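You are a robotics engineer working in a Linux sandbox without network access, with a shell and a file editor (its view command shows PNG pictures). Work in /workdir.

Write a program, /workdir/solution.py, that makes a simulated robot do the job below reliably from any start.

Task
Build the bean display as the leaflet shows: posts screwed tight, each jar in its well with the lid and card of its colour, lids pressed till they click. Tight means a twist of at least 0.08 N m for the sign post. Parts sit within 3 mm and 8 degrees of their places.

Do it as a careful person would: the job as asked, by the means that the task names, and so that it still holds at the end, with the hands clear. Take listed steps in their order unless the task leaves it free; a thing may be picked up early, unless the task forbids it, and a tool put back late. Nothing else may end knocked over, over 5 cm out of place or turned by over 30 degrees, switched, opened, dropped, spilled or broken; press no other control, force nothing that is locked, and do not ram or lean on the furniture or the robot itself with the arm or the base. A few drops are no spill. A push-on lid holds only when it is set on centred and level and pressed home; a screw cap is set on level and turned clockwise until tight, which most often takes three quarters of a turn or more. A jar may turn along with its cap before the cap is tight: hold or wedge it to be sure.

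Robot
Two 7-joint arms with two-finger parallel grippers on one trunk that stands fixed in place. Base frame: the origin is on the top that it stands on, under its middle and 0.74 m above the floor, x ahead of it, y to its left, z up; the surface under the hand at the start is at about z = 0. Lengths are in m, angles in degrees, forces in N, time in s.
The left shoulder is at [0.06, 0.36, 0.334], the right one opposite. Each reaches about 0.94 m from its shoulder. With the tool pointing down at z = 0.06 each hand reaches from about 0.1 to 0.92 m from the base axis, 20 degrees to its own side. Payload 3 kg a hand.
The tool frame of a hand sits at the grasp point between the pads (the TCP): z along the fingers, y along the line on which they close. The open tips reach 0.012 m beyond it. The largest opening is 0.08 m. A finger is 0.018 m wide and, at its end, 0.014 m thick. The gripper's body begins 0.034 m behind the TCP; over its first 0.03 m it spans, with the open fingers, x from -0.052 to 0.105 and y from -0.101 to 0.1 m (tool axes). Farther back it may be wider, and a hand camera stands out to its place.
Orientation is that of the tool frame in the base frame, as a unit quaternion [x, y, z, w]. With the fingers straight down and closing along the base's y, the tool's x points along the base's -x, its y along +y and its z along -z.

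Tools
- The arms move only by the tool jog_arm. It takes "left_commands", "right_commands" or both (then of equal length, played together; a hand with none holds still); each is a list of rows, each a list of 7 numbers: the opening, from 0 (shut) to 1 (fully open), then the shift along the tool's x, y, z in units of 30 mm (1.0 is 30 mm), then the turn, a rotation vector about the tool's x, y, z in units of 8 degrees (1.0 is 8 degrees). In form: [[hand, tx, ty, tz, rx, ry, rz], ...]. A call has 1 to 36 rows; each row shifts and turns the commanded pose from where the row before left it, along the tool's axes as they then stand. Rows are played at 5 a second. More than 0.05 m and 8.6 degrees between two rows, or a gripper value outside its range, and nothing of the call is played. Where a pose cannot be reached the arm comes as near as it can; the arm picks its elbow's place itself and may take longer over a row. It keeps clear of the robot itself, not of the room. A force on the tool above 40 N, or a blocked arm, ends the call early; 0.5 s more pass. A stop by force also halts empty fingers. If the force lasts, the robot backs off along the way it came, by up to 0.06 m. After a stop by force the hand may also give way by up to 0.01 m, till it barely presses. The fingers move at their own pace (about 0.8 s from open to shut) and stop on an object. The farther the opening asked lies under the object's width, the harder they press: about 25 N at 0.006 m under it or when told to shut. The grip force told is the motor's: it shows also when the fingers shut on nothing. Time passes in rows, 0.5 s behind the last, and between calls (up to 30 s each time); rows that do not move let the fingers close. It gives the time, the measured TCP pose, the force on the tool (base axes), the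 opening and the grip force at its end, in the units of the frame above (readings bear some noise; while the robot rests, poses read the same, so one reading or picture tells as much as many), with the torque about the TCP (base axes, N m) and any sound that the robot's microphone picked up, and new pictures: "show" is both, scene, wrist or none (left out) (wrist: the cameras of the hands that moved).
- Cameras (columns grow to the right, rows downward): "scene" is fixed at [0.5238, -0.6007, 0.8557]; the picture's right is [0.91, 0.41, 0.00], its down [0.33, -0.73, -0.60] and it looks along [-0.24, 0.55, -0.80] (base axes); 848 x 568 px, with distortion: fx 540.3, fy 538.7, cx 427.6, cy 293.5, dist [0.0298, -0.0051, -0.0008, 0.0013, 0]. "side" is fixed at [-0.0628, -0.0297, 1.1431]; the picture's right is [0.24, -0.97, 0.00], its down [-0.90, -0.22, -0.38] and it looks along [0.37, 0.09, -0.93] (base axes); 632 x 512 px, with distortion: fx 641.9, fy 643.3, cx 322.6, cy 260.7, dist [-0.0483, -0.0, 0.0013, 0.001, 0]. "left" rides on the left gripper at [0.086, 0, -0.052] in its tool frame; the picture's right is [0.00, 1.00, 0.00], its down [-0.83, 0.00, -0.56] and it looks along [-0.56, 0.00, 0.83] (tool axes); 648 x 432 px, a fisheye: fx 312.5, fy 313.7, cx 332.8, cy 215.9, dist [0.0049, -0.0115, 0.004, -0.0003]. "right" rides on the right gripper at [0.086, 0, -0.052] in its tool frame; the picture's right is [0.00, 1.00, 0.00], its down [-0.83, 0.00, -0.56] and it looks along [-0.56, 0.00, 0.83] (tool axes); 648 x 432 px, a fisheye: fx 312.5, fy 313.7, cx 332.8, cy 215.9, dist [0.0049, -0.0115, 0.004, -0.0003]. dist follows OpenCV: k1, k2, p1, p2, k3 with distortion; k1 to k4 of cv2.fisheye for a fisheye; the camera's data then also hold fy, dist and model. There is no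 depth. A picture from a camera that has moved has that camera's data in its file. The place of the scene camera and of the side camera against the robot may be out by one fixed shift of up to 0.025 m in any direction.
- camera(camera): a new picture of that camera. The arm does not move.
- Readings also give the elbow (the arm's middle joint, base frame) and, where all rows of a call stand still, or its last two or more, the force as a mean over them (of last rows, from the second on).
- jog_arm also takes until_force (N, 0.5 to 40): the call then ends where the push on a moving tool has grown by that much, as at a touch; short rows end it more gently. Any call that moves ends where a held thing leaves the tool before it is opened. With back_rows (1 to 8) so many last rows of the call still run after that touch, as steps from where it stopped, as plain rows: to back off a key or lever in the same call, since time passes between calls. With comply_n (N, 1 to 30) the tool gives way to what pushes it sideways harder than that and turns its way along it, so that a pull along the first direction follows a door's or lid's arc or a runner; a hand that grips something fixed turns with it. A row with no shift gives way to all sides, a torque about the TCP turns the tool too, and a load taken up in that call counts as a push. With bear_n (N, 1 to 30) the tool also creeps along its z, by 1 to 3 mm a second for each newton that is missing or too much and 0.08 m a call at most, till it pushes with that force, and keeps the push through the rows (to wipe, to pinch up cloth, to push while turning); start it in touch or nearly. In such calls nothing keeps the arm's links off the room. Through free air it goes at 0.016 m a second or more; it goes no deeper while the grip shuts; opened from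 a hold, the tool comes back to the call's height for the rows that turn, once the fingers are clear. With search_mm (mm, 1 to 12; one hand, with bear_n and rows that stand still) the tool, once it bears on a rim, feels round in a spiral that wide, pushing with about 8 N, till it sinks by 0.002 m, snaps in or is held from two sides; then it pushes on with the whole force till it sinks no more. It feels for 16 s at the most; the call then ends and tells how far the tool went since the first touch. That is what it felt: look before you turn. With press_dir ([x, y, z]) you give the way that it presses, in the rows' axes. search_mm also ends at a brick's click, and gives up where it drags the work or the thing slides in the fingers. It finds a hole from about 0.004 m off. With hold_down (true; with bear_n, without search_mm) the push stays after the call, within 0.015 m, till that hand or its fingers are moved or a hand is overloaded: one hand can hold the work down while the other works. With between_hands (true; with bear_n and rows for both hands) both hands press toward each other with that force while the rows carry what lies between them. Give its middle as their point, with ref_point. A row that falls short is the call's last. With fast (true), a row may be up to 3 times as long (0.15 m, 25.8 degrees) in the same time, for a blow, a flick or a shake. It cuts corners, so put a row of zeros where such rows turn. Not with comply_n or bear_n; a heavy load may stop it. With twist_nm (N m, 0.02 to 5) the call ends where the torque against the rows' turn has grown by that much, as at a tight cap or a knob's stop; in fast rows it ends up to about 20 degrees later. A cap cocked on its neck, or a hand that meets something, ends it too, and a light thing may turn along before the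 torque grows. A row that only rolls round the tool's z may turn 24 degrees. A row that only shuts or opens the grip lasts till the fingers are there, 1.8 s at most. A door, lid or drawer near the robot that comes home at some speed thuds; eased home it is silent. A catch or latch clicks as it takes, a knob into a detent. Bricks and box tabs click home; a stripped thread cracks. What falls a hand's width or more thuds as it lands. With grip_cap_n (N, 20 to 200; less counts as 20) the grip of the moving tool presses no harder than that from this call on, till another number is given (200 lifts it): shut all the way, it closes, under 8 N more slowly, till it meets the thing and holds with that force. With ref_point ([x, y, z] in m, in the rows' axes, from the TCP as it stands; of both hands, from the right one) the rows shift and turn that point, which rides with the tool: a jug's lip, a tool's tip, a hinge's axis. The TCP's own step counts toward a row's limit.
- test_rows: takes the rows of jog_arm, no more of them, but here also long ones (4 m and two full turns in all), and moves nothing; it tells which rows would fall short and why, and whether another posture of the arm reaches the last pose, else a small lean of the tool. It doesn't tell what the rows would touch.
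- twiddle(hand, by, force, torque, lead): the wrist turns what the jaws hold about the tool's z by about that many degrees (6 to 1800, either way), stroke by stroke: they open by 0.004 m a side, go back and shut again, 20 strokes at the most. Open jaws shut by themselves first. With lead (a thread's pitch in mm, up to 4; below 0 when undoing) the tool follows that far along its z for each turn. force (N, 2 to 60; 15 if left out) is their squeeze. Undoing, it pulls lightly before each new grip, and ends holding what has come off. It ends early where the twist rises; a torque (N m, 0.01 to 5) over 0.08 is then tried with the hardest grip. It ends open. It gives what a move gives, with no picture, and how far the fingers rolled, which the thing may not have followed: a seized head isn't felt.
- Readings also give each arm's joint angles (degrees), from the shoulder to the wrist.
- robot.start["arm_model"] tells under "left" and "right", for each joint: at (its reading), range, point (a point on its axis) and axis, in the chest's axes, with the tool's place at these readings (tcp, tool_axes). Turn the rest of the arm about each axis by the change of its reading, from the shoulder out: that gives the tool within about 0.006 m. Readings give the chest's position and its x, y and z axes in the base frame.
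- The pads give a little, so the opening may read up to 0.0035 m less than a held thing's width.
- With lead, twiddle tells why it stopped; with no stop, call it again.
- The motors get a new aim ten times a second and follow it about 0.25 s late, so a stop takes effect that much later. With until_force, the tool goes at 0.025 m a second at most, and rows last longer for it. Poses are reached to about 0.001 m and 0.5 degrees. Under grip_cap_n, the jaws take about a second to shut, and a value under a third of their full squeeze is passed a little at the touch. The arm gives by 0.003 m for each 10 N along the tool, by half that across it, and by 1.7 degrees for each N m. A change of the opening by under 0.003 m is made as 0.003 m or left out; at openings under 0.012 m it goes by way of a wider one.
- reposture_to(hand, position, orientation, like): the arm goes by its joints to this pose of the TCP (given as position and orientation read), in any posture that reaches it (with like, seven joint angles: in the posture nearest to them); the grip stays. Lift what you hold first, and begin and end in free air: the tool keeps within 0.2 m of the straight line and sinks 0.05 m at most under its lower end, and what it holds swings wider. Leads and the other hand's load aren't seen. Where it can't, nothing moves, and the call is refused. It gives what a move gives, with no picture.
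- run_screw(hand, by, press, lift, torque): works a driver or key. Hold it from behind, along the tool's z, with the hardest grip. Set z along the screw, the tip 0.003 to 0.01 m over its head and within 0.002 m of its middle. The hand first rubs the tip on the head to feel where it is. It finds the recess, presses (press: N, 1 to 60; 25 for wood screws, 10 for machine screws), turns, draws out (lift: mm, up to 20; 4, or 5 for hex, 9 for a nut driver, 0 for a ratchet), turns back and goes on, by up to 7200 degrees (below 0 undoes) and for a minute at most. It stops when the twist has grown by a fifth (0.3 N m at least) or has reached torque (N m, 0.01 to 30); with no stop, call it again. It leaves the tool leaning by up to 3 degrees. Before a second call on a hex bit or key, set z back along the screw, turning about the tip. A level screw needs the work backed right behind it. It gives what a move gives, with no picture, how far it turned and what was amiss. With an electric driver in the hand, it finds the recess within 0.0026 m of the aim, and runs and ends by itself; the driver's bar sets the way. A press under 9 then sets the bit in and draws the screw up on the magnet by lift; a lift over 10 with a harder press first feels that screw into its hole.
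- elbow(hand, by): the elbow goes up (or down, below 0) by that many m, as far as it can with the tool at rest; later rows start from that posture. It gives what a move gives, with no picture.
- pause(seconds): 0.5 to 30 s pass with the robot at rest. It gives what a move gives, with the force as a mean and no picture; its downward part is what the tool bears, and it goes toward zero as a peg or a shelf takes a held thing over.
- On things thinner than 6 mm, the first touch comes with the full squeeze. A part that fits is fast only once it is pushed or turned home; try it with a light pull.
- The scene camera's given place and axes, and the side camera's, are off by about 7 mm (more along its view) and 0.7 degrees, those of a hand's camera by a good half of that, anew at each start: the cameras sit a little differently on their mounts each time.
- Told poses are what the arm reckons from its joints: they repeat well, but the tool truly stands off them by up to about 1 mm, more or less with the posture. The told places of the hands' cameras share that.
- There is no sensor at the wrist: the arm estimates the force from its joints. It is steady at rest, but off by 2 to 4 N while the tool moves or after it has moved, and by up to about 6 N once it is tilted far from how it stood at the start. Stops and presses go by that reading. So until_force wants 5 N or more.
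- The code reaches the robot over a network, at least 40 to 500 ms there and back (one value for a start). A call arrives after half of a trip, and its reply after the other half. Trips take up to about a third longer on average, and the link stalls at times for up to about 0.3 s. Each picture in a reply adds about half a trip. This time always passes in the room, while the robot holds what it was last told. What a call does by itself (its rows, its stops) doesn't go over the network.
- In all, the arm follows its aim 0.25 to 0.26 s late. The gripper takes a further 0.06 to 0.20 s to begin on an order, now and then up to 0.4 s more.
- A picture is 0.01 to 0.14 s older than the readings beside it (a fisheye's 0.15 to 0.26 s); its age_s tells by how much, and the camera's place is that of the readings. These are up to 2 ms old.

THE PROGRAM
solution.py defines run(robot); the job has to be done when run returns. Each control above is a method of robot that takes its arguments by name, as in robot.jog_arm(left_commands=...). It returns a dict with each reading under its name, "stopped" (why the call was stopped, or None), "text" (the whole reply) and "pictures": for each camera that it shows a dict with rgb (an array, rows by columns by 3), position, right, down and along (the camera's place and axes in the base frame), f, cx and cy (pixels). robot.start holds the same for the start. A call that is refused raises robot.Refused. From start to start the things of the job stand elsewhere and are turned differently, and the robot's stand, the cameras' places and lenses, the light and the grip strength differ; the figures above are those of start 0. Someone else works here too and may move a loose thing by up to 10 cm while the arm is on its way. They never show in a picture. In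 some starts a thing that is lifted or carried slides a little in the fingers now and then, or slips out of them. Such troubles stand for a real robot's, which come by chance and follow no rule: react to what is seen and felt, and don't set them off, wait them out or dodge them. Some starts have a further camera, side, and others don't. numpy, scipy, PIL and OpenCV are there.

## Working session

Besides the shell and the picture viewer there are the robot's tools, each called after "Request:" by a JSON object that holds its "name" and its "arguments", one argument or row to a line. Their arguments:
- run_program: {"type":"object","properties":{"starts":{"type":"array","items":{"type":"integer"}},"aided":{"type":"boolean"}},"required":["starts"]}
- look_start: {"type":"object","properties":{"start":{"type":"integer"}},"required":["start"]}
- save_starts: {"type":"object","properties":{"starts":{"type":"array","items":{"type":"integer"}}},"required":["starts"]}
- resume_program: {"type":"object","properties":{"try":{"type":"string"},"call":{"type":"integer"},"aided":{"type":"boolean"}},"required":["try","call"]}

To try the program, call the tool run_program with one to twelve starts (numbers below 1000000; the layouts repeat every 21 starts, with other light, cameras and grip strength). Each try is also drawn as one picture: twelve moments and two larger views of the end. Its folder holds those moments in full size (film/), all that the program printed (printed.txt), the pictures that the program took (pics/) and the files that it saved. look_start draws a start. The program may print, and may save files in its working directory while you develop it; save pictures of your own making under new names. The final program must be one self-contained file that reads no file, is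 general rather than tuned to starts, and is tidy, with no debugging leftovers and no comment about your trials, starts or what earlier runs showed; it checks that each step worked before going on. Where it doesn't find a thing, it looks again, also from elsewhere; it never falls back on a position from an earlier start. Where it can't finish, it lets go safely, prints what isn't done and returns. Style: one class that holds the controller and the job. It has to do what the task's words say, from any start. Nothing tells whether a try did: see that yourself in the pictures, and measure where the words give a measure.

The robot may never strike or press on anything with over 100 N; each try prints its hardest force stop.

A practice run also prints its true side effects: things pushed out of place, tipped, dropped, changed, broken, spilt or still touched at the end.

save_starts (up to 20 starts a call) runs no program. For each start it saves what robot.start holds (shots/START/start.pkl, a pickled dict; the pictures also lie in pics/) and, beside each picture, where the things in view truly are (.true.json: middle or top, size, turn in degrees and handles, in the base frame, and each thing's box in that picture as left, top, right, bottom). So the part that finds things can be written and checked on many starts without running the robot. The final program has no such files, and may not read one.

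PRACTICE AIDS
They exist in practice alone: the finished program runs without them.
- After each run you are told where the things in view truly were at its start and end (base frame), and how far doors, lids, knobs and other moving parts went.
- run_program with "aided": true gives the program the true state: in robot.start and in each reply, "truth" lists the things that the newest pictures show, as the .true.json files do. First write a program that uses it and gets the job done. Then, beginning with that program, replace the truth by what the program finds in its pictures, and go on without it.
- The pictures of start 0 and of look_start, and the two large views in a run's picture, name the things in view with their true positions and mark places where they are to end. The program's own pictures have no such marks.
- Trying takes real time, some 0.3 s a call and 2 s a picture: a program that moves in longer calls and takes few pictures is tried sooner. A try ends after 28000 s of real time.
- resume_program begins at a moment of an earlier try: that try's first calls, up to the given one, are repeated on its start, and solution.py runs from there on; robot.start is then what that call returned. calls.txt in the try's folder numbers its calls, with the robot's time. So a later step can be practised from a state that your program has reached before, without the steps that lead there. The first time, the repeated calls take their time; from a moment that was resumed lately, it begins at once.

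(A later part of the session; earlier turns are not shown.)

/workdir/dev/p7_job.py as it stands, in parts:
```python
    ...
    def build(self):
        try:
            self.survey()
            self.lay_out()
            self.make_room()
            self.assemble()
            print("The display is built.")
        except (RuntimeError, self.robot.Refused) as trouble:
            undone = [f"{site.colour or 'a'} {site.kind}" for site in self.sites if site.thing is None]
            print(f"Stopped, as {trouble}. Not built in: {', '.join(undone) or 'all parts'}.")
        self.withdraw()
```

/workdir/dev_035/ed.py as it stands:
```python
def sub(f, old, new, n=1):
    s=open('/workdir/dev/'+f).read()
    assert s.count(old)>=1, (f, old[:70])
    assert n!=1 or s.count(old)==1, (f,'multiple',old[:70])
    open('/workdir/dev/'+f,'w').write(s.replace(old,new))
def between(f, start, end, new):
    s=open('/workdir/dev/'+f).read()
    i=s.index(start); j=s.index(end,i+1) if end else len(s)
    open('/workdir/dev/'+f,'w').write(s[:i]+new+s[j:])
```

```bash
cd /workdir; cat dev/p3_motion.py dev/p5_plan.py dev/p9_run.py
```

```text
class BeanDisplay:
    """The controller and the job."""

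    def __init__(self, robot):
        self.robot = robot
        self.readings = dict(robot.start)
        self.arms = {hand: arm_from(robot.start, hand) for hand in HANDS}
        self.opening = {hand: FULL_OPENING for hand in HANDS}
        self.aim = {hand: self.pose(hand) for hand in HANDS}
        self.mount = {hand: np.zeros(6) for hand in HANDS}
        self.held = {hand: None for hand in HANDS}
        self.things = []
        self.sites = []
        self.berths = []
        self.balked = {hand: [] for hand in HANDS}
        self.trail = {hand: [] for hand in HANDS}
        self.base = None
        self.table = table_from(-1.0)
        self.order = []
        self.stance = None
        self.watcher = None
        self.grey = {}
        self.heard = ""
        self.surveyed = False
        self.random = np.random.default_rng(0)

    # ------------------------------------------------------------------------------------ readings

    def call(self, control, **arguments):
        reply = getattr(self.robot, control)(**arguments)
        self.readings.update(reply)
        self.heard += str(reply.get("heard", ""))
        return reply

    def pose(self, hand):
        return (np.array(self.readings[hand + "_position"]),
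                Rotation.from_quat(self.readings[hand + "_orientation"]).as_matrix())

    def joints(self, hand):
        return np.array(self.readings[hand + "_joint angles"])

    def width(self, hand):
        return self.readings[hand + "_width"]

    def push(self, hand):
        return np.array(self.readings[hand + "_contact_force"])

    # --------------------------------------------------------------------------------- short moves

    def jog(self, hand, rows, **options):
        """Plays rows of (shift in m, turn in degrees) and keeps track of the commanded pose."""
        p, R = self.aim[hand]
        commands = []
        for shift, turn in rows:
            commands.append([float(v) for v in (self.opening[hand] / FULL_OPENING,
                                                *np.divide(shift, 0.03), *np.divide(turn, 8))])
            p, R = p + R @ shift, R @ turn_matrix(turn)
        reply = self.call("jog_arm", **{hand + "_commands": commands}, **options)
        real_p, real_R = self.pose(hand)
        astray = np.linalg.norm(real_p - p) > 0.004 or np.linalg.norm(turn_vector(real_R @ R.T)) > 2
        self.aim[hand] = (real_p, real_R) if reply["stopped"] or astray or "bear_n" in options else (p, R)
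        return reply

    def stand(self, hand, rows=1, **options):
        return self.jog(hand, [(np.zeros(3), np.zeros(3))] * rows, **options)

    def move(self, hand, p, R=None, step=0.02, **options):
        """Moves the tool in a straight line, by at most step a row."""
        p0, R0 = self.aim[hand]
        turn = np.zeros(3) if R is None else turn_vector(R0.T @ R)
        count = int(np.clip(np.ceil(max(np.linalg.norm(p - p0) / step, np.linalg.norm(turn) / 6)), 1, 34))
        rows = [((R0 @ turn_matrix(turn * i / count)).T @ (p - p0) / count, turn / count) for i in range(count)]
        return self.jog(hand, rows, **options)

    def set_opening(self, hand, opening, **options):
        self.opening[hand] = float(np.clip(opening, 0, FULL_OPENING))
        return self.stand(hand, **options)

    # ---------------------------------------------------------------------------------- clearances

    def in_hands(self):
        """The things that the hands hold, brought up to where they now are."""
        for hand, thing in self.held.items():
            if thing is not None:
                p, R = self.pose(hand)
                thing.p, thing.R = p + R @ thing.grip.p, R @ thing.grip.R
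        return [thing for thing in self.held.values() if thing is not None]

    def bulks(self, without=(), within=None):
        """The solids of all that stands about, less the given things and those right at a point."""
        gone = [*without, *self.held.values()]
        return [piece for thing in self.things if not any(thing is other for other in gone)
                for piece in bulk_of(thing) if within is None or distance_to(piece, within) > 0.01]

    def solids(self, without=()):
        """All that an arm must keep off; the wall on the right and the next bench lie by the base."""
        middle = self.base.p[1] if self.base else 0.08
        sides = [solid([0.3, min(middle - 0.72, -0.62) - 0.5, 0.5], [1.5, 0.5, 1]),
                 solid([0.3, middle + 0.74 + 0.5, 0], [1.5, 0.5, 0.35])]
        return [self.table] + WALLS + MAST + sides + self.bulks(without) + ([] if self.surveyed else UNSEEN)

    def load_balls(self, hand):
        """The hand and what it holds, with room for that to slide down, in the tool frame."""
        thing = self.held[hand]
        if thing is None:
            return hand_balls(hand, self.opening[hand])
        balls = balls_of(thing.kind)
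        balls = np.vstack([balls, balls[balls[:, 2] < balls[:, 2].min() + 0.001] - [0, 0, 0.012, 0]])
        balls[:, :3] = balls[:, :3] @ thing.grip.R.T + thing.grip.p
        return np.vstack([hand_balls(hand, self.width(hand)), balls])

    def hand_gap(self, balls, p, R, solids):
        return gap_to(solids + FEET, balls[:, :3] @ np.swapaxes(R, 1, 2) + p[:, None], balls[:, 3])

    def arm_gap(self, hand, q, solids, other=True):
        """How clear the links are of the room, and they and the hand of the robot, less a margin.

        The other arm counts as it stands, not at all, or in the given postures.
        """
        arm = self.arms[hand]
        p, R = tool_pose(arm, q)
        coarse = hand_balls(hand, FULL_OPENING)
        coarse = np.vstack([coarse[coarse[:, 3] > 0.012], [[0, y, -0.005, 0.02] for y in (-0.045, 0, 0.045)]])
        centres = np.concatenate([link_balls(arm, q), coarse[:, :3] @ np.swapaxes(R, 1, 2) + p[:, None]], 1)
        radii = np.r_[arm.balls[:, 3], coarse[:, 3]]
        link = np.r_[arm.link, np.full(len(coarse), 6)]
        upper, lower, stout = link <= 1, link >= 5, (link >= 4) & (radii > 0.04)
        gaps = [gap_to(solids, centres[:, link < 6], radii[link < 6]),
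                gap_to(FEET, centres[:, stout], radii[stout]),
                gap_between(centres[:, lower], radii[lower], centres[:, upper], radii[upper])]
        if other is not False:
            mate = self.mate(hand)
            mate_arm, postures = self.arms[mate], np.atleast_2d(self.joints(mate) if other is True else other)
            load = self.load_balls(mate)
            load = load[(load[:, 3] > 0.0085) | (np.arange(len(load)) % 12 == 0)]
            for links, mate_p, mate_R in zip(link_balls(mate_arm, postures), *tool_pose(mate_arm, postures)):
                gaps.append(gap_between(centres, radii, np.vstack([links, load[:, :3] @ mate_R.T + mate_p]),
                                        np.r_[mate_arm.balls[:, 3], load[:, 3]]) - 0.01)
        return np.min(gaps, 0) - 0.008

    def posture_gap(self, hand, q, other=True):
        solids = self.solids()
        return np.minimum(self.arm_gap(hand, q, solids, other),
                          self.hand_gap(self.load_balls(hand), *tool_pose(self.arms[hand], q), solids))

    @staticmethod
    def mate(hand):
        return HANDS[1 - HANDS.index(hand)]

    def postures_for(self, hand, p, R, solids, other=False):
        """For each pose the easiest clear posture, and its cost, which is infinite if there is none."""
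        arm = self.arms[hand]
        seeds = seed_postures(arm, hand, p, R)
        count = seeds.shape[1]
        q, reached = solve_arm(arm, seeds.reshape(-1, 7), np.repeat(p, count, 0), np.repeat(R, count, 0))
        reached &= (np.abs(q[:, 4]) < WRIST_ROLL) & (strain(arm, q) < MOST_STRAIN)
        cost = np.full(len(q), np.inf)
        if reached.any():
            gap = self.arm_gap(hand, q[reached], solids, other)
            cost[reached] = np.where(gap > 0, strain(arm, q[reached]) + 2 * np.clip(1 - gap / 0.03, 0, 1), np.inf)
        best = cost.reshape(-1, count).argmin(1) + count * np.arange(len(p))
        return q[best], cost[best]

    # ----------------------------------------------------------------------------------- long ways

    def upright(self, hand, q, p, R):
        """Postures near q that bring the tool to the poses, but for the tilt that keeps its load upright."""
        return solve_arm(self.arms[hand], q, p, levelled(R, self.held[hand].grip.R[:, 2]), 15)[0]

    def leg(self, hand, a, b, sway):
        """Postures from a to b, close enough to check; what is carried leans by no more than a sway."""
        arm, thing = self.arms[hand], self.held[hand]
        hops = int(np.ceil(max(1, np.max(np.abs(b - a) / [40, 40, 50, 40, 60, 50, 110]))))
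        stops = np.linspace(a, b, hops + 1)
        while True:
            sweeps = (np.linalg.norm(np.diff(tool_pose(arm, stops)[0], axis=0), axis=1)
                      + HAND_RADIUS * np.radians(np.abs(np.diff(stops, axis=0)).max(1)))
            dense = np.concatenate([np.linspace(u, v, 4 + int(sweep / CHECK_STEP), endpoint=False)
                                    for u, v, sweep in zip(stops, stops[1:], sweeps)])
            if thing is None or lean(tool_pose(arm, dense)[1] @ thing.grip.R).max() < sway + lean(
                    tool_pose(arm, stops[[0, -1]])[1] @ thing.grip.R).max():
                return stops[1:], dense
            if len(stops) > 9:
                return None
            stops = np.linspace(a, b, 2 * len(stops) - 1)
            stops[1:-1] = self.upright(hand, stops[1:-1], *tool_pose(arm, stops[1:-1]))

    def way_points(self, hand, start, goal, spread, margin):
        """Postures through which a way may lead: over both ends, between them, at random and the way the arm came."""
        arm, thing = self.arms[hand], self.held[hand]
        share = np.r_[0, 0, 0, 1, 1, 1, 0.5, 0.5, 0.5, self.random.random(spread)]
        q = start + share[:, None] * (goal - start)
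        p, R = tool_pose(arm, q)
        p[:, 2] += np.r_[[0.06, 0.12, 0.2] * 3, self.random.uniform(0.05, 0.3, spread)]
        p[9:, :2] += self.random.normal([0.05, 0], 0.1, (spread, 2))
        behind = np.flatnonzero(p[:6, 0] < 0)
        q[9:] += self.random.random((spread, 1)) ** 2 * (FOLDED - q[9:]) * [0.5, 1, 1, 1, 1, 1, 0]
        loose = thing is None or lean(R[:6] @ thing.grip.R).max() > 25
        q = solve_arm(arm, q, p, R, 15)[0] if loose else self.upright(hand, q, p, R)
        passing = [solve_arm(arm, q[behind], p[behind] + x * EX, R[behind], 15)[0] for x in (0.08, 0.16, 0.24)
                   ] + [TUCKED] if len(behind) else []
        q = np.vstack([q, *self.trail[hand][-10:], *passing])
        level = loose or lean(tool_pose(arm, q)[1] @ thing.grip.R) < 5
        return q[level & (self.posture_gap(hand, q) > margin)]

    def find_way(self, hand, goal):
        """The stops of a short clear way to a posture, or None."""
        start = self.joints(hand)
        ends = self.posture_gap(hand, np.array([start, goal]))
        for spread, margin in ((0, 0.02), (25, 0.02), (50, 0.012), (80, 0.006)) if ends[1] > 0 else ():
            sway = 10 if margin == 0.02 or getattr(self.held[hand], "kind", None) == "jar" else 60
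            nodes = np.vstack([start, goal, self.way_points(hand, start, goal, spread, margin)])
            gaps = self.posture_gap(hand, nodes)
            queue, done = [(0.0, 0.0, 0, 0, [])], set()
            while queue:
                _, length, node, before, stops = heapq.heappop(queue)
                if node in done:
                    continue
                if node != before:
                    leg = self.leg(hand, nodes[before], nodes[node], sway)
                    if leg is None:
                        continue
                    gain = 0.0015 * np.arange(len(leg[1])) - 0.003
                    needed = np.minimum(margin, np.minimum(gaps[before] + gain, gaps[node] + gain[::-1]))
                    if (self.posture_gap(hand, leg[1]) < needed).any():
                        continue
                    stops = stops + list(leg[0])
                if node == 1:
                    return stops
                done.add(node)
                for onward in set(range(len(nodes))) - done:
                    so_far = length + np.linalg.norm(nodes[onward] - nodes[node]) + 15
                    heapq.heappush(queue, (so_far + np.linalg.norm(nodes[onward] - goal), so_far, onward, node, stops))
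        return None

    def give_way(self, hand, posture):
        """Folds an arm up where it is far from the other, as that stands and on its way to a posture."""
        arm, mate = self.arms[hand], self.mate(hand)
        choices = np.array([[turn, lift, 0, elbow, 0, 85, 0] for turn in range(-80, 61, 20)
                            for lift, elbow in ((-40, 135), (-35, 95), (-20, 70))], float)
        if self.held[hand] is not None:
            choices = self.upright(hand, choices, *tool_pose(arm, choices))
        way = np.linspace(self.joints(mate), posture, 4)
        others = np.vstack([*link_balls(self.arms[mate], way), tool_pose(self.arms[mate], way)[0]])
        own = np.concatenate([link_balls(arm, choices)[:, arm.link >= 3], tool_pose(arm, choices)[0][:, None]], 1)
        away = gap_between(own, np.zeros(own.shape[1]), others, 0.0)
        room = [self.arm_gap(mate, posture[None], [], choice)[0] for choice in choices]
        cost = (np.linalg.norm(choices - self.joints(hand), axis=1) / 2000 - np.minimum(away, 0.45)
                - 20 * np.minimum(room, 0.025))
        clear = self.posture_gap(hand, choices) > 0.03
        return any(np.abs(goal - self.joints(hand)).max() < 10 or self.follow(hand, self.find_way(hand, goal))
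                   for goal in choices[clear][np.argsort(cost[clear])][:3])

    def travel(self, hand, goal, beside=False):
        """Takes the arm to a posture, beside the other or with that out of the way; whether it got there."""
        mate, load = self.mate(hand), self.held[hand]
        far = np.abs(goal - self.joints(hand)).max() > 8
        for attempt in range(1 if beside else 3):
            if (far or attempt) and not beside and not self.give_way(mate, goal) and load is None:
                self.give_way(hand, self.joints(mate))
                self.give_way(mate, goal)
            if self.follow(hand, self.find_way(hand, goal)):
                return True
            if load is not None and not self.holds(hand, load.kind):
                break
        return False

    def follow(self, hand, stops):
        return stops is not None and all(self.hop(hand, q) for q in stops)

    def hop(self, hand, q, halvings=2):
        """Goes by the joints to a near posture; in shorter hops if the robot refuses."""
        p, R = tool_pose(self.arms[hand], q[None])
        self.watcher = None if self.watcher == hand else self.watcher
        try:
            reply = self.call("reposture_to", hand=hand, position=p[0].tolist(), like=q.tolist(),
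                              orientation=Rotation.from_matrix(R[0]).as_quat().tolist())
        except self.robot.Refused:
            return halvings > 0 and all(self.hop(hand, stop, halvings - 1) for stop in ((self.joints(hand) + q) / 2, q))
        self.aim[hand] = self.pose(hand) if reply["stopped"] else (p[0], R[0])
        self.trail[hand].append(self.joints(hand))
        return not reply["stopped"]

    # ------------------------------------------------------------------------------------ planning

    def distaste(self, hand, q):
        """The added cost of postures that are like those from which the hand has failed."""
        return sum(6 * np.exp(-((q - tried) ** 2).sum(1) / 40 ** 2) for tried in self.balked[hand])

    def stances(self, hand, thing, grips, play, solids):
        """For each of some equally wide grips, the easiest way, if any, for a hand to come straight down to a thing."""
        how, arm = HANDLING[thing.kind], self.arms[hand]
        p, R = (np.concatenate(column) for column in zip(*(tool_at(thing, grip, how.turns) for grip in grips)))
        rise = (how.depth + RISE) * UP
        balls = hand_balls(hand, max(grips[0].width + play, NARROWEST))
        lowest = (R[:, 2] @ balls[:, :3].T - balls[:, 3]).min(1) + p[:, 2]
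        clear, cost = np.flatnonzero((lowest > 0) | (p[:, 0] < self.table.edge)), np.zeros(len(p))
        centres = balls[:, :3] @ np.swapaxes(R[clear], 1, 2) + p[clear, None]
        near = [body for body in solids + FEET if distance_to(body, p[0]) < 0.25]
        for body in sorted(near, key=lambda body: distance_to(body, p[0])):
            gap = np.min([gap_to([body], centres + share * rise, balls[:, 3], 0.02)
                          for share in (0, 0.15, 0.4, 0.7, 1)], 0)
            cost[clear] += 3 * (1 - gap / 0.02) ** 4 * (body is not self.table)
            clear, centres = clear[gap > 0.001], centres[gap > 0.001]
            if not len(clear):
                return []
        p, R = p[clear], R[clear]
        above, effort = self.postures_for(hand, p + rise, R, solids)
        below, reached = solve_arm(arm, above, p, R, 12, ease=False)
        reached &= self.arm_gap(hand, below, solids, False) > 0
        middle = middle_of(thing)
        unseen = hidden(middle, p + rise + R @ CAMERA_AT, [body for body in near if distance_to(body, middle) > 0.005])
        cost = (cost[clear] + np.where(reached, (effort + strain(arm, below)) / 2, np.inf) + unseen
                + np.linalg.norm(above - self.joints(hand), axis=1) / 500 + self.distaste(hand, above))
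        best = {clear[i] // len(how.turns): i for i in np.argsort(-cost) if np.isfinite(cost[i])}
        return [Record(hand=hand, grip=grips[number], turn=how.turns[clear[i] % len(how.turns)], above=above[i],
                       below=below[i], play=play, cost=cost[i]) for number, i in best.items()]

    def putting_stances(self, hand, site, grips, solids):
        released = altered(site, p=site.p + CARD_SLIDE * (site.kind == "card") * UP)
        return self.stances(hand, released, grips, RELEASE_PLAY, solids)

    def plan(self, thing, site, solids, choice=None, play=None):
        """The best stance from which to take a thing so that it can also be put on a site, or None."""
        play, plans = play or APPROACH_PLAY / (1 + (root(thing) is self.base)), []
        for grips in batches(choice or grips_for(thing.kind) + (rescue_grips(thing.kind) if is_fallen(thing) else [])):
            for hand in HANDS if all(plan.cost > 2 * min(grips[0].cost, 2.5) + 2 for plan in plans) else ():
                takes = self.stances(hand, thing, grips, play, solids + bulk_of(thing))
                puts = takes and self.putting_stances(hand, site, [take.grip for take in takes], solids)
                plans += [altered(take, cost=take.grip.cost + take.cost + put.cost, site=site, put=put)
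                          for take in takes for put in puts if put.grip is take.grip]
        return min(plans, key=lambda plan: plan.cost + 2 * is_shallow(thing, plan.grip), default=None)

    def easiest_stance(self, thing, grips, solids):
        """The best stance of either hand from which to grip a thing where it is, or None."""
        stances = [stance for hand in HANDS
                   for stance in self.stances(hand, thing, grips, APPROACH_PLAY, solids + bulk_of(thing))]
        return min(stances, key=lambda stance: stance.cost + stance.grip.cost, default=None)

    def standing_on(self, site):
        return [thing for thing in self.all_of(site.kind) if np.linalg.norm(thing.p - site.p) < 0.012]

    def open_spots(self, thing, R, solids, count):
        """The roomiest sites on the table for a thing that is turned so."""
        spots = np.mgrid[0.12:0.56:0.02, -0.48:0.49:0.02, :1].reshape(3, -1).T + self.base.p * EY
        balls, pattern = balls_of(thing.kind), laid(thing, np.zeros(3), R)
        room = gap_to(solids[1:] + FEET, spots[:, None] + pattern.p + balls[:, :3] @ R.T, balls[:, 3], 0.09)
        chosen = []
        for i in np.argsort(0.1 * np.linalg.norm(spots - [0.38, self.base.p[1], 0], axis=1) - room):
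            if room[i] > 0.015 and len(chosen) < count and all(np.linalg.norm(spots[i] - p) > 0.1 for p in chosen):
                chosen.append(spots[i])
        return [part(thing.kind, p + pattern.p, R, thing.colour) for p in chosen]

    def spare_sites(self, thing, site, solids, lying=False):
        """Where a thing can be put down meanwhile: a card or a post in a free seat, others on open table.

        The sites on which it would lie, if it may, come last: on its side, and then still upside down.
        """
        if thing.kind in ("card", "post"):
            spares = [altered(other) for other in self.sites + self.berths
                      if other.kind == thing.kind and other is not site and not self.standing_on(other)]
        else:
            spares = self.open_spots(thing, midway([thing], thing.R[:, 1])[1], solids, 5)
        for turn in (0, 180, 90, 270, 45, 225, 135, 315) if lying and thing.kind != "card" else ():
            spares += self.open_spots(thing, spin(UP, turn) @ spin(EY, 90), solids, 2)
        return spares + (self.open_spots(thing, spin(EY, 180), solids, 3) if lying and is_overturned(thing) else [])

    def relay(self, thing, site, solids, later, limit=np.inf, lying=False):
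        """A plan that takes a thing to a spare site from which, among the later solids, it can go on."""
        for spare in self.spare_sites(thing, site, solids + later[1:], lying):
            plan = self.plan(thing, spare, solids)
            onward = plan and plan.cost < limit and (
                self.plan(spare, site, later) or is_fallen(spare) and self.relay(spare, site, later, later))
            if onward and onward.cost < limit or plan and is_overturned(spare):
                return plan
        return None


def run(robot):
    BeanDisplay(robot).build()
```

```bash
cd /workdir/dev; python3 - <<'E'
from ed import sub
sub('p7_job.py','except (RuntimeError, self.robot.Refused) as trouble:','except (RuntimeError, ValueError, self.robot.Refused) as trouble:')
E
cd /workdir; dev/build.sh; python3 - <<'E'
import ast,re
src=open('/workdir/solution.py').read();t=ast.parse(src)
names=[n.name for n in ast.walk(t) if isinstance(n,ast.FunctionDef)]
names+=[x.id for n in t.body if isinstance(n,ast.Assign) for tg in n.targets for x in ast.walk(tg) if isinstance(x,ast.Name)]
print('unused:',[n for n in set(names) if len(re.findall(r'\b'+n+r'\b',src))<2])
E
awk 'length>120' solution.py | wc -l; cp solution.py solution_060.py; mkdir -p dev_060; cp dev/p[0-9]_*.py dev_060/; df -h /workdir | tail -1
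```

```text
unused: ['__init__', 'run']
0
/dev/vda        252G  8.3G   73G  11% /
```

Request:
{"name": "run_program", "arguments": {
  "starts": [132,133,134,135,136,137,138,139,140,141]
}}

```text
start 132: the program ran to its end; ended at 1393 s after 603 calls; force stops 0; side effects: none; picture: runs/060_start132/film.png
truly, at the start (base frame, m): house blend jar middle [0.254, 0.079, 0.031], turned 146.0 degrees; house blend card middle [0.292, -0.5, 0.028], turned -95.0 degrees; highland coffee jar middle [0.126, -0.207, 0.031], turned 125.0 degrees; highland coffee card middle [0.298, -0.421, 0.028], turned -95.0 degrees; filter coffee jar middle [0.195, 0.198, 0.031], turned -64.0 degrees; filter coffee card middle [0.348, -0.505, 0.028], turned -95.0 degrees; valley coffee jar middle [0.342, 0.288, 0.031], turned 114.0 degrees; valley coffee card middle [0.354, -0.425, 0.028], turned -95.0 degrees; brass finial middle [0.147, 0.029, 0.013], turned 19.0 degrees; brass finial middle [0.505, 0.136, 0.013], turned 107.0 degrees; header sign middle [0.355, -0.147, 0.023], turned -90.0 degrees; jar lid middle [0.142, -0.461, 0.008], turned -2.0 degrees; jar lid middle [0.419, -0.103, 0.008], turned -177.0 degrees; jar lid middle [0.439, -0.349, 0.008], turned 164.0 degrees; jar lid middle [0.424, -0.528, 0.008], turned 18.0 degrees; sign post middle [0.375, 0.195, 0.09], turned -87.0 degrees
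truly, at the end (base frame, m): house blend jar middle [0.265, -0.023, 0.045], turned 118.0 degrees; house blend card middle [0.214, -0.026, 0.037], turned -87.0 degrees; highland coffee jar middle [0.268, -0.107, 0.045], turned 172.0 degrees; highland coffee card middle [0.218, -0.109, 0.037], turned -87.0 degrees; filter coffee jar middle [0.272, -0.191, 0.045], turned -32.0 degrees; filter coffee card middle [0.222, -0.194, 0.037], turned 93.0 degrees; valley coffee jar middle [0.276, -0.276, 0.045], turned -100.0 degrees; valley coffee card middle [0.226, -0.277, 0.037], turned -87.0 degrees; brass finial middle [0.303, 0.017, 0.181], turned -83.0 degrees; brass finial middle [0.319, -0.312, 0.181], turned 34.0 degrees; header sign middle [0.311, -0.148, 0.146], turned -87.0 degrees; jar lid middle [0.265, -0.023, 0.074], turned -158.0 degrees; jar lid middle [0.268, -0.107, 0.074], turned -160.0 degrees; jar lid middle [0.272, -0.191, 0.074], turned -179.0 degrees; jar lid middle [0.276, -0.276, 0.074], turned 90.0 degrees; sign post middle [0.319, -0.312, 0.1], turned -130.0 degrees
The display is built.

start 133: the program ran to its end; ended at 1521 s after 611 calls; force stops 0; side effects: none; picture: runs/060_start133/film.png
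truly, at the start (base frame, m): house blend jar middle [0.074, -0.194, 0.031], turned -64.0 degrees; house blend card middle [0.382, -0.509, 0.028], turned -105.0 degrees; highland coffee jar middle [0.441, -0.029, 0.031], turned -133.0 degrees; highland coffee card middle [0.403, -0.432, 0.028], turned -105.0 degrees; filter coffee jar middle [0.532, 0.134, 0.031], turned 27.0 degrees; filter coffee card middle [0.436, -0.524, 0.028], turned -105.0 degrees; valley coffee jar middle [0.267, 0.105, 0.031], turned -41.0 degrees; valley coffee card middle [0.457, -0.447, 0.028], turned -105.0 degrees; brass finial middle [0.48, -0.164, 0.013], turned -165.0 degrees; brass finial middle [0.1, 0.234, 0.013], turned -75.0 degrees; header sign middle [0.357, -0.169, 0.023], turned -87.0 degrees; jar lid middle [0.169, -0.508, 0.008], turned 16.0 degrees; jar lid middle [0.418, -0.185, 0.008], turned -96.0 degrees; jar lid middle [0.265, -0.419, 0.008], turned -125.0 degrees; jar lid middle [0.464, -0.316, 0.008], turned 163.0 degrees; sign post middle [0.403, 0.123, 0.09], turned -85.0 degrees
truly, at the end (base frame, m): house blend jar middle [0.261, -0.019, 0.045], turned 162.0 degrees; house blend card middle [0.209, -0.021, 0.037], turned -89.0 degrees; highland coffee jar middle [0.262, -0.103, 0.045], turned -147.0 degrees; highland coffee card middle [0.211, -0.105, 0.037], turned -90.0 degrees; filter coffee jar middle [0.263, -0.189, 0.045], turned -17.0 degrees; filter coffee card middle [0.211, -0.189, 0.037], turned 91.0 degrees; valley coffee jar middle [0.263, -0.271, 0.045], turned -65.0 degrees; valley coffee card middle [0.212, -0.273, 0.037], turned 90.0 degrees; brass finial middle [0.3, 0.019, 0.181], turned -89.0 degrees; brass finial middle [0.304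, -0.311, 0.181], turned 0.0 degrees; header sign middle [0.302, -0.147, 0.146], turned -90.0 degrees; jar lid middle [0.261, -0.019, 0.074], turned -120.0 degrees; jar lid middle [0.262, -0.103, 0.074], turned -81.0 degrees; jar lid middle [0.263, -0.189, 0.074], turned -50.0 degrees; jar lid middle [0.263, -0.271, 0.074], turned -61.0 degrees; sign post middle [0.304, -0.311, 0.1], turned -119.0 degrees
The display is built.

start 134: the program ran to its end; ended at 1446 s after 567 calls; force stops 0; side effects: none; picture: runs/060_start134/film.png
truly, at the start (base frame, m): house blend jar middle [0.046, 0.209, 0.031], turned 25.0 degrees; house blend card middle [0.352, -0.399, 0.028], turned -85.0 degrees; highland coffee jar middle [0.135, 0.191, 0.031], turned -71.0 degrees; highland coffee card middle [0.345, -0.319, 0.028], turned -85.0 degrees; filter coffee jar middle [0.117, 0.103, 0.031], turned 2.0 degrees; filter coffee card middle [0.408, -0.394, 0.028], turned -85.0 degrees; valley coffee jar middle [0.324, 0.259, 0.031], turned -88.0 degrees; valley coffee card middle [0.401, -0.314, 0.028], turned -85.0 degrees; brass finial middle [0.441, -0.1, 0.013], turned -27.0 degrees; brass finial middle [0.428, 0.126, 0.013], turned -66.0 degrees; header sign middle [0.354, 0.003, 0.023], turned -91.0 degrees; jar lid middle [0.25, -0.426, 0.008], turned 152.0 degrees; jar lid middle [0.447, 0.045, 0.008], turned -146.0 degrees; jar lid middle [0.216, -0.311, 0.008], turned -19.0 degrees; jar lid middle [0.447, -0.168, 0.008], turned -154.0 degrees; sign post middle [0.428, 0.269, 0.09], turned -73.0 degrees
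truly, at the end (base frame, m): house blend jar middle [0.258, 0.108, 0.045], turned 39.0 degrees; house blend card middle [0.208, 0.107, 0.037], turned 90.0 degrees; highland coffee jar middle [0.258, 0.024, 0.045], turned -98.0 degrees; highland coffee card middle [0.208, 0.022, 0.037], turned -90.0 degrees; filter coffee jar middle [0.259, -0.061, 0.045], turned -43.0 degrees; filter coffee card middle [0.207, -0.062, 0.037], turned -90.0 degrees; valley coffee jar middle [0.259, -0.145, 0.045], turned -5.0 degrees; valley coffee card middle [0.207, -0.146, 0.037], turned -90.0 degrees; brass finial middle [0.298, -0.184, 0.181], turned 33.0 degrees; brass finial middle [0.299, 0.145, 0.181], turned 113.0 degrees; header sign middle [0.298, -0.021, 0.146], turned -90.0 degrees; jar lid middle [0.258, 0.108, 0.074], turned -13.0 degrees; jar lid middle [0.258, 0.024, 0.074], turned -145.0 degrees; jar lid middle [0.259, -0.061, 0.074], turned 11.0 degrees; jar lid middle [0.259, -0.145, 0.074], turned 42.0 degrees; sign post middle [0.298, -0.185, 0.1], turned -109.0 degrees
The display is built.

start 135: the program ran to its end; ended at 1548 s after 660 calls; force stops 0; side effects: none; picture: runs/060_start135/film.png
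truly, at the start (base frame, m): house blend jar middle [0.219, 0.355, 0.031], turned -33.0 degrees; house blend card middle [0.272, -0.392, 0.028], turned -92.0 degrees; highland coffee jar middle [0.011, 0.098, 0.031], turned 72.0 degrees; highland coffee card middle [0.275, -0.312, 0.028], turned -92.0 degrees; filter coffee jar middle [0.341, 0.332, 0.031], turned 79.0 degrees; filter coffee card middle [0.328, -0.393, 0.028], turned -92.0 degrees; valley coffee jar middle [0.171, 0.253, 0.031], turned -70.0 degrees; valley coffee card middle [0.331, -0.313, 0.028], turned -92.0 degrees; brass finial middle [0.425, 0.002, 0.013], turned -94.0 degrees; brass finial middle [0.089, 0.195, 0.013], turned -36.0 degrees; header sign middle [0.318, -0.002, 0.023], turned -83.0 degrees; jar lid middle [0.195, -0.502, 0.008], turned -76.0 degrees; jar lid middle [0.411, -0.187, 0.008], turned -103.0 degrees; jar lid middle [0.297, -0.514, 0.008], turned 100.0 degrees; jar lid middle [0.502, -0.334, 0.008], turned 117.0 degrees; sign post middle [0.412, 0.189, 0.09], turned -98.0 degrees
truly, at the end (base frame, m): house blend jar middle [0.24, 0.056, 0.045], turned -129.0 degrees; house blend card middle [0.189, 0.059, 0.037], turned 85.0 degrees; highland coffee jar middle [0.233, -0.03, 0.045], turned 80.0 degrees; highland coffee card middle [0.181, -0.023, 0.037], turned 85.0 degrees; filter coffee jar middle [0.225, -0.111, 0.045], turned 148.0 degrees; filter coffee card middle [0.174, -0.108, 0.037], turned -95.0 degrees; valley coffee jar middle [0.218, -0.197, 0.045], turned 74.0 degrees; valley coffee card middle [0.166, -0.19, 0.037], turned -95.0 degrees; brass finial middle [0.253, -0.238, 0.181], turned -159.0 degrees; brass finial middle [0.284, 0.09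, 0.181], turned -26.0 degrees; header sign middle [0.269, -0.075, 0.146], turned -95.0 degrees; jar lid middle [0.24, 0.056, 0.074], turned 143.0 degrees; jar lid middle [0.233, -0.03, 0.074], turned -65.0 degrees; jar lid middle [0.225, -0.111, 0.074], turned -175.0 degrees; jar lid middle [0.218, -0.197, 0.074], turned -99.0 degrees; sign post middle [0.253, -0.239, 0.1], turned -133.0 degrees
The display is built.

start 136: the program ran to its end; ended at 1370 s after 600 calls; force stops 0; side effects: none; picture: runs/060_start136/film.png
truly, at the start (base frame, m): house blend jar middle [0.302, 0.3, 0.031], turned -167.0 degrees; house blend card middle [0.305, -0.4, 0.028], turned -90.0 degrees; highland coffee jar middle [0.043, 0.184, 0.031], turned -29.0 degrees; highland coffee card middle [0.306, -0.32, 0.028], turned -90.0 degrees; filter coffee jar middle [0.102, 0.095, 0.031], turned 164.0 degrees; filter coffee card middle [0.361, -0.4, 0.028], turned -90.0 degrees; valley coffee jar middle [0.254, 0.189, 0.031], turned 4.0 degrees; valley coffee card middle [0.362, -0.32, 0.028], turned -90.0 degrees; brass finial middle [0.535, 0.209, 0.013], turned 1.0 degrees; brass finial middle [0.44, 0.009, 0.013], turned -167.0 degrees; header sign middle [0.369, -0.072, 0.023], turned -96.0 degrees; jar lid middle [0.463, -0.383, 0.008], turned 172.0 degrees; jar lid middle [0.449, -0.257, 0.008], turned -77.0 degrees; jar lid middle [0.198, -0.429, 0.008], turned -13.0 degrees; jar lid middle [0.11, -0.231, 0.008], turned 59.0 degrees; sign post middle [0.452, 0.215, 0.09], turned -86.0 degrees
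truly, at the end (base frame, m): house blend jar middle [0.259, 0.056, 0.045], turned -122.0 degrees; house blend card middle [0.208, 0.057, 0.037], turned 90.0 degrees; highland coffee jar middle [0.259, -0.027, 0.045], turned -89.0 degrees; highland coffee card middle [0.208, -0.026, 0.037], turned 90.0 degrees; filter coffee jar middle [0.258, -0.111, 0.045], turned 179.0 degrees; filter coffee card middle [0.208, -0.11, 0.037], turned 90.0 degrees; valley coffee jar middle [0.258, -0.194, 0.045], turned -146.0 degrees; valley coffee card middle [0.208, -0.195, 0.037], turned -90.0 degrees; brass finial middle [0.298, -0.234, 0.181], turned -29.0 degrees; brass finial middle [0.299, 0.096, 0.181], turned 43.0 degrees; header sign middle [0.299, -0.069, 0.146], turned -90.0 degrees; jar lid middle [0.259, 0.056, 0.074], turned -144.0 degrees; jar lid middle [0.259, -0.027, 0.074], turned -32.0 degrees; jar lid middle [0.258, -0.111, 0.074], turned 33.0 degrees; jar lid middle [0.258, -0.194, 0.074], turned 105.0 degrees; sign post middle [0.298, -0.234, 0.1], turned -135.0 degrees
The display is built.

start 137: the program ran to its end; ended at 1469 s after 608 calls; force stops 1, the hardest at 45 N; side effects: none; picture: runs/060_start137/film.png
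truly, at the start (base frame, m): house blend jar middle [0.284, 0.401, 0.031], turned -98.0 degrees; house blend card middle [0.277, -0.24, 0.028], turned -97.0 degrees; highland coffee jar middle [0.207, 0.406, 0.031], turned -177.0 degrees; highland coffee card middle [0.286, -0.161, 0.028], turned -97.0 degrees; filter coffee jar middle [0.086, 0.145, 0.031], turned 151.0 degrees; filter coffee card middle [0.333, -0.246, 0.028], turned -97.0 degrees; valley coffee jar middle [0.268, 0.524, 0.031], turned -14.0 degrees; valley coffee card middle [0.342, -0.167, 0.028], turned -97.0 degrees; brass finial middle [0.403, 0.22, 0.013], turned -116.0 degrees; brass finial middle [0.151, 0.226, 0.013], turned 157.0 degrees; header sign middle [0.348, 0.112, 0.023], turned -89.0 degrees; jar lid middle [0.436, -0.317, 0.008], turned 51.0 degrees; jar lid middle [0.404, 0.077, 0.008], turned -84.0 degrees; jar lid middle [0.141, -0.132, 0.008], turned -142.0 degrees; jar lid middle [0.406, -0.019, 0.008], turned 96.0 degrees; sign post middle [0.385, 0.461, 0.09], turned -77.0 degrees
truly, at the end (base frame, m): house blend jar middle [0.26, 0.256, 0.045], turned 142.0 degrees; house blend card middle [0.209, 0.256, 0.037], turned 90.0 degrees; highland coffee jar middle [0.26, 0.171, 0.045], turned 93.0 degrees; highland coffee card middle [0.209, 0.173, 0.037], turned -90.0 degrees; filter coffee jar middle [0.26, 0.089, 0.045], turned 91.0 degrees; filter coffee card middle [0.208, 0.089, 0.037], turned -90.0 degrees; valley coffee jar middle [0.259, 0.005, 0.045], turned 152.0 degrees; valley coffee card middle [0.208, 0.004, 0.037], turned -90.0 degrees; brass finial middle [0.299, -0.034, 0.181], turned -56.0 degrees; brass finial middle [0.3, 0.295, 0.181],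 turned 142.0 degrees; header sign middle [0.3, 0.129, 0.146], turned -90.0 degrees; jar lid middle [0.26, 0.256, 0.074], turned -174.0 degrees; jar lid middle [0.26, 0.171, 0.074], turned -54.0 degrees; jar lid middle [0.26, 0.089, 0.074], turned -67.0 degrees; jar lid middle [0.259, 0.005, 0.074], turned -160.0 degrees; sign post middle [0.299, -0.035, 0.1], turned -151.0 degrees
The display is built.

start 138: the program ran to its end; ended at 1446 s after 638 calls; force stops 0; side effects: none; picture: runs/060_start138/film.png
truly, at the start (base frame, m): house blend jar middle [0.457, 0.09, 0.031], turned 124.0 degrees; house blend card middle [0.35, -0.543, 0.028], turned -63.0 degrees; highland coffee jar middle [0.456, -0.114, 0.031], turned 12.0 degrees; highland coffee card middle [0.314, -0.472, 0.028], turned -63.0 degrees; filter coffee jar middle [0.449, -0.031, 0.031], turned 24.0 degrees; filter coffee card middle [0.4, -0.518, 0.028], turned -63.0 degrees; valley coffee jar middle [0.142, 0.233, 0.031], turned 55.0 degrees; valley coffee card middle [0.364, -0.447, 0.028], turned -63.0 degrees; brass finial middle [0.078, 0.048, 0.013], turned 120.0 degrees; brass finial middle [0.119, -0.145, 0.013], turned -122.0 degrees; header sign middle [0.375, -0.192, 0.023], turned -90.0 degrees; jar lid middle [0.23, -0.498, 0.008], turned 72.0 degrees; jar lid middle [0.127, -0.212, 0.008], turned 47.0 degrees; jar lid middle [0.222, -0.415, 0.008], turned -14.0 degrees; jar lid middle [0.445, -0.233, 0.008], turned -41.0 degrees; sign post middle [0.32, 0.148, 0.09], turned -105.0 degrees
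truly, at the end (base frame, m): house blend jar middle [0.264, -0.026, 0.045], turned 111.0 degrees; house blend card middle [0.214, -0.029, 0.037], turned -88.0 degrees; highland coffee jar middle [0.269, -0.11, 0.045], turned 13.0 degrees; highland coffee card middle [0.217, -0.113, 0.037], turned 92.0 degrees; filter coffee jar middle [0.271, -0.194, 0.045], turned 26.0 degrees; filter coffee card middle [0.221, -0.197, 0.037], turned 92.0 degrees; valley coffee jar middle [0.275, -0.28, 0.045], turned 147.0 degrees; valley coffee card middle [0.224, -0.28, 0.037], turned 92.0 degrees; brass finial middle [0.303, 0.013, 0.181], turned 32.0 degrees; brass finial middle [0.317, -0.315, 0.181], turned -74.0 degrees; header sign middle [0.311, -0.151, 0.146], turned -88.0 degrees; jar lid middle [0.264, -0.026, 0.074], turned -91.0 degrees; jar lid middle [0.269, -0.11, 0.074], turned 64.0 degrees; jar lid middle [0.271, -0.194, 0.074], turned 65.0 degrees; jar lid middle [0.275, -0.28, 0.074], turned 141.0 degrees; sign post middle [0.303, 0.014, 0.1], turned -117.0 degrees
The display is built.

start 139: the program ran to its end; ended at 1413 s after 628 calls; force stops 0; side effects: none; picture: runs/060_start139/film.png
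truly, at the start (base frame, m): house blend jar middle [0.509, 0.275, 0.031], turned -98.0 degrees; house blend card middle [0.31, -0.359, 0.028], turned -90.0 degrees; highland coffee jar middle [0.089, -0.038, 0.031], turned 169.0 degrees; highland coffee card middle [0.31, -0.279, 0.028], turned -90.0 degrees; filter coffee jar middle [0.319, 0.236, 0.031], turned -143.0 degrees; filter coffee card middle [0.366, -0.359, 0.028], turned -90.0 degrees; valley coffee jar middle [0.066, 0.187, 0.031], turned -122.0 degrees; valley coffee card middle [0.366, -0.279, 0.028], turned -90.0 degrees; brass finial middle [0.485, 0.022, 0.013], turned 95.0 degrees; brass finial middle [0.206, 0.257, 0.013], turned 137.0 degrees; header sign middle [0.387, -0.034, 0.023], turned -91.0 degrees; jar lid middle [0.491, -0.339, 0.008], turned -136.0 degrees; jar lid middle [0.451, -0.082, 0.008], turned -129.0 degrees; jar lid middle [0.217, -0.303, 0.008], turned -55.0 degrees; jar lid middle [0.277, -0.502, 0.008], turned -155.0 degrees; sign post middle [0.41, 0.268, 0.09], turned -81.0 degrees
truly, at the end (base frame, m): house blend jar middle [0.26, 0.106, 0.045], turned -83.0 degrees; house blend card middle [0.208, 0.105, 0.037], turned 90.0 degrees; highland coffee jar middle [0.258, 0.021, 0.045], turned -162.0 degrees; highland coffee card middle [0.207, 0.021, 0.037], turned -90.0 degrees; filter coffee jar middle [0.257, -0.063, 0.045], turned -158.0 degrees; filter coffee card middle [0.206, -0.062, 0.037], turned -90.0 degrees; valley coffee jar middle [0.256, -0.147, 0.045], turned 17.0 degrees; valley coffee card middle [0.207, -0.147, 0.037], turned 90.0 degrees; brass finial middle [0.297, -0.186, 0.181], turned 5.0 degrees; brass finial middle [0.299, 0.144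, 0.181], turned 47.0 degrees; header sign middle [0.297, -0.021, 0.146], turned -90.0 degrees; jar lid middle [0.26, 0.106, 0.074], turned -45.0 degrees; jar lid middle [0.258, 0.021, 0.074], turned -98.0 degrees; jar lid middle [0.257, -0.063, 0.074], turned -26.0 degrees; jar lid middle [0.256, -0.147, 0.074], turned -35.0 degrees; sign post middle [0.297, -0.186, 0.1], turned -129.0 degrees
The display is built.

start 140: the program ran to its end; ended at 1407 s after 597 calls; force stops 0; side effects: none; picture: runs/060_start140/film.png
truly, at the start (base frame, m): house blend jar middle [0.459, 0.264, 0.031], turned 85.0 degrees; house blend card middle [0.26, -0.5, 0.028], turned -87.0 degrees; highland coffee jar middle [0.168, 0.101, 0.031], turned -90.0 degrees; highland coffee card middle [0.255, -0.42, 0.028], turned -87.0 degrees; filter coffee jar middle [0.298, 0.077, 0.031], turned 69.0 degrees; filter coffee card middle [0.316, -0.497, 0.028], turned -87.0 degrees; valley coffee jar middle [0.109, 0.178, 0.031], turned -22.0 degrees; valley coffee card middle [0.311, -0.417, 0.028], turned -87.0 degrees; brass finial middle [0.323, 0.238, 0.013], turned -107.0 degrees; brass finial middle [0.463, -0.085, 0.013], turned -127.0 degrees; header sign middle [0.379, -0.091, 0.023], turned -89.0 degrees; jar lid middle [0.454, -0.263, 0.008], turned -14.0 degrees; jar lid middle [0.442, -0.166, 0.008], turned 104.0 degrees; jar lid middle [0.138, -0.584, 0.008], turned 71.0 degrees; jar lid middle [0.396, -0.436, 0.008], turned -135.0 degrees; sign post middle [0.452, 0.071, 0.09], turned -83.0 degrees
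truly, at the end (base frame, m): house blend jar middle [0.265, -0.028, 0.045], turned 72.0 degrees; house blend card middle [0.213, -0.029, 0.037], turned -87.0 degrees; highland coffee jar middle [0.268, -0.11, 0.045], turned -87.0 degrees; highland coffee card middle [0.217, -0.114, 0.037], turned 93.0 degrees; filter coffee jar middle [0.272, -0.195, 0.045], turned 56.0 degrees; filter coffee card middle [0.221, -0.198, 0.037], turned 93.0 degrees; valley coffee jar middle [0.275, -0.278, 0.045], turned 56.0 degrees; valley coffee card middle [0.226, -0.281, 0.037], turned -87.0 degrees; brass finial middle [0.303, 0.013, 0.181], turned -134.0 degrees; brass finial middle [0.318, -0.316, 0.181], turned 161.0 degrees; header sign middle [0.31, -0.152, 0.146], turned -87.0 degrees; jar lid middle [0.265, -0.028, 0.074], turned -116.0 degrees; jar lid middle [0.268, -0.11, 0.074], turned 76.0 degrees; jar lid middle [0.272, -0.195, 0.074], turned 163.0 degrees; jar lid middle [0.275, -0.278, 0.074], turned -41.0 degrees; sign post middle [0.318, -0.316, 0.1], turned -119.0 degrees
The display is built.

start 141: the program ran to its end; ended at 1389 s after 605 calls; force stops 0; side effects: none; picture: runs/060_start141/film.png
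truly, at the start (base frame, m): house blend jar middle [0.072, 0.206, 0.031], turned 126.0 degrees; house blend card middle [0.315, -0.193, 0.028], turned -93.0 degrees; highland coffee jar middle [0.198, 0.549, 0.031], turned -61.0 degrees; highland coffee card middle [0.32, -0.113, 0.028], turned -93.0 degrees; filter coffee jar middle [0.311, 0.567, 0.031], turned -155.0 degrees; filter coffee card middle [0.371, -0.195, 0.028], turned -93.0 degrees; valley coffee jar middle [0.291, 0.432, 0.031], turned 19.0 degrees; valley coffee card middle [0.375, -0.116, 0.028], turned -93.0 degrees; brass finial middle [0.525, 0.46, 0.013], turned -102.0 degrees; brass finial middle [0.476, 0.083, 0.013], turned -21.0 degrees; header sign middle [0.349, 0.128, 0.023], turned -92.0 degrees; jar lid middle [0.164, -0.163, 0.008], turned -153.0 degrees; jar lid middle [0.462, 0.21, 0.008], turned 119.0 degrees; jar lid middle [0.25, -0.235, 0.008], turned 7.0 degrees; jar lid middle [0.452, -0.108, 0.008], turned -111.0 degrees; sign post middle [0.421, 0.406, 0.09], turned -58.0 degrees
truly, at the end (base frame, m): house blend jar middle [0.26, 0.258, 0.045], turned 54.0 degrees; house blend card middle [0.209, 0.257, 0.037], turned 90.0 degrees; highland coffee jar middle [0.261, 0.173, 0.045], turned -166.0 degrees; highland coffee card middle [0.209, 0.172, 0.037], turned -90.0 degrees; filter coffee jar middle [0.26, 0.088, 0.045], turned 166.0 degrees; filter coffee card middle [0.208, 0.089, 0.037], turned -90.0 degrees; valley coffee jar middle [0.259, 0.005, 0.045], turned -176.0 degrees; valley coffee card middle [0.208, 0.005, 0.037], turned 90.0 degrees; brass finial middle [0.299, -0.034, 0.181], turned -177.0 degrees; brass finial middle [0.3, 0.295, 0.181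], turned 39.0 degrees; header sign middle [0.299, 0.13, 0.146], turned -90.0 degrees; jar lid middle [0.26, 0.258, 0.074], turned 57.0 degrees; jar lid middle [0.261, 0.173, 0.074], turned 134.0 degrees; jar lid middle [0.26, 0.088, 0.074], turned -55.0 degrees; jar lid middle [0.259, 0.005, 0.074], turned -160.0 degrees; sign post middle [0.299, -0.035, 0.1], turned -111.0 degrees
The display is built.
```

```bash
cd /workdir; ls runs/060_start137 runs/060_start137/film; grep -n -v "jog_arm$\|reposture_to$\|twiddle$" runs/060_start137/calls.txt | head -20; python3 -c "
from PIL import Image
print(Image.open('runs/060_start137/film.png').size)"
```

```text
runs/060_start137:
calls.txt
film
film.png
pics
printed.txt
solution.py

runs/060_start137/film:
00_0s.png
01_37s.png
02_62s.png
03_128s.png
04_195s.png
05_325s.png
06_408s.png
07_637s.png
08_876s.png
09_1153s.png
10_1278s.png
11_1469s.png
(1280, 1000)
```

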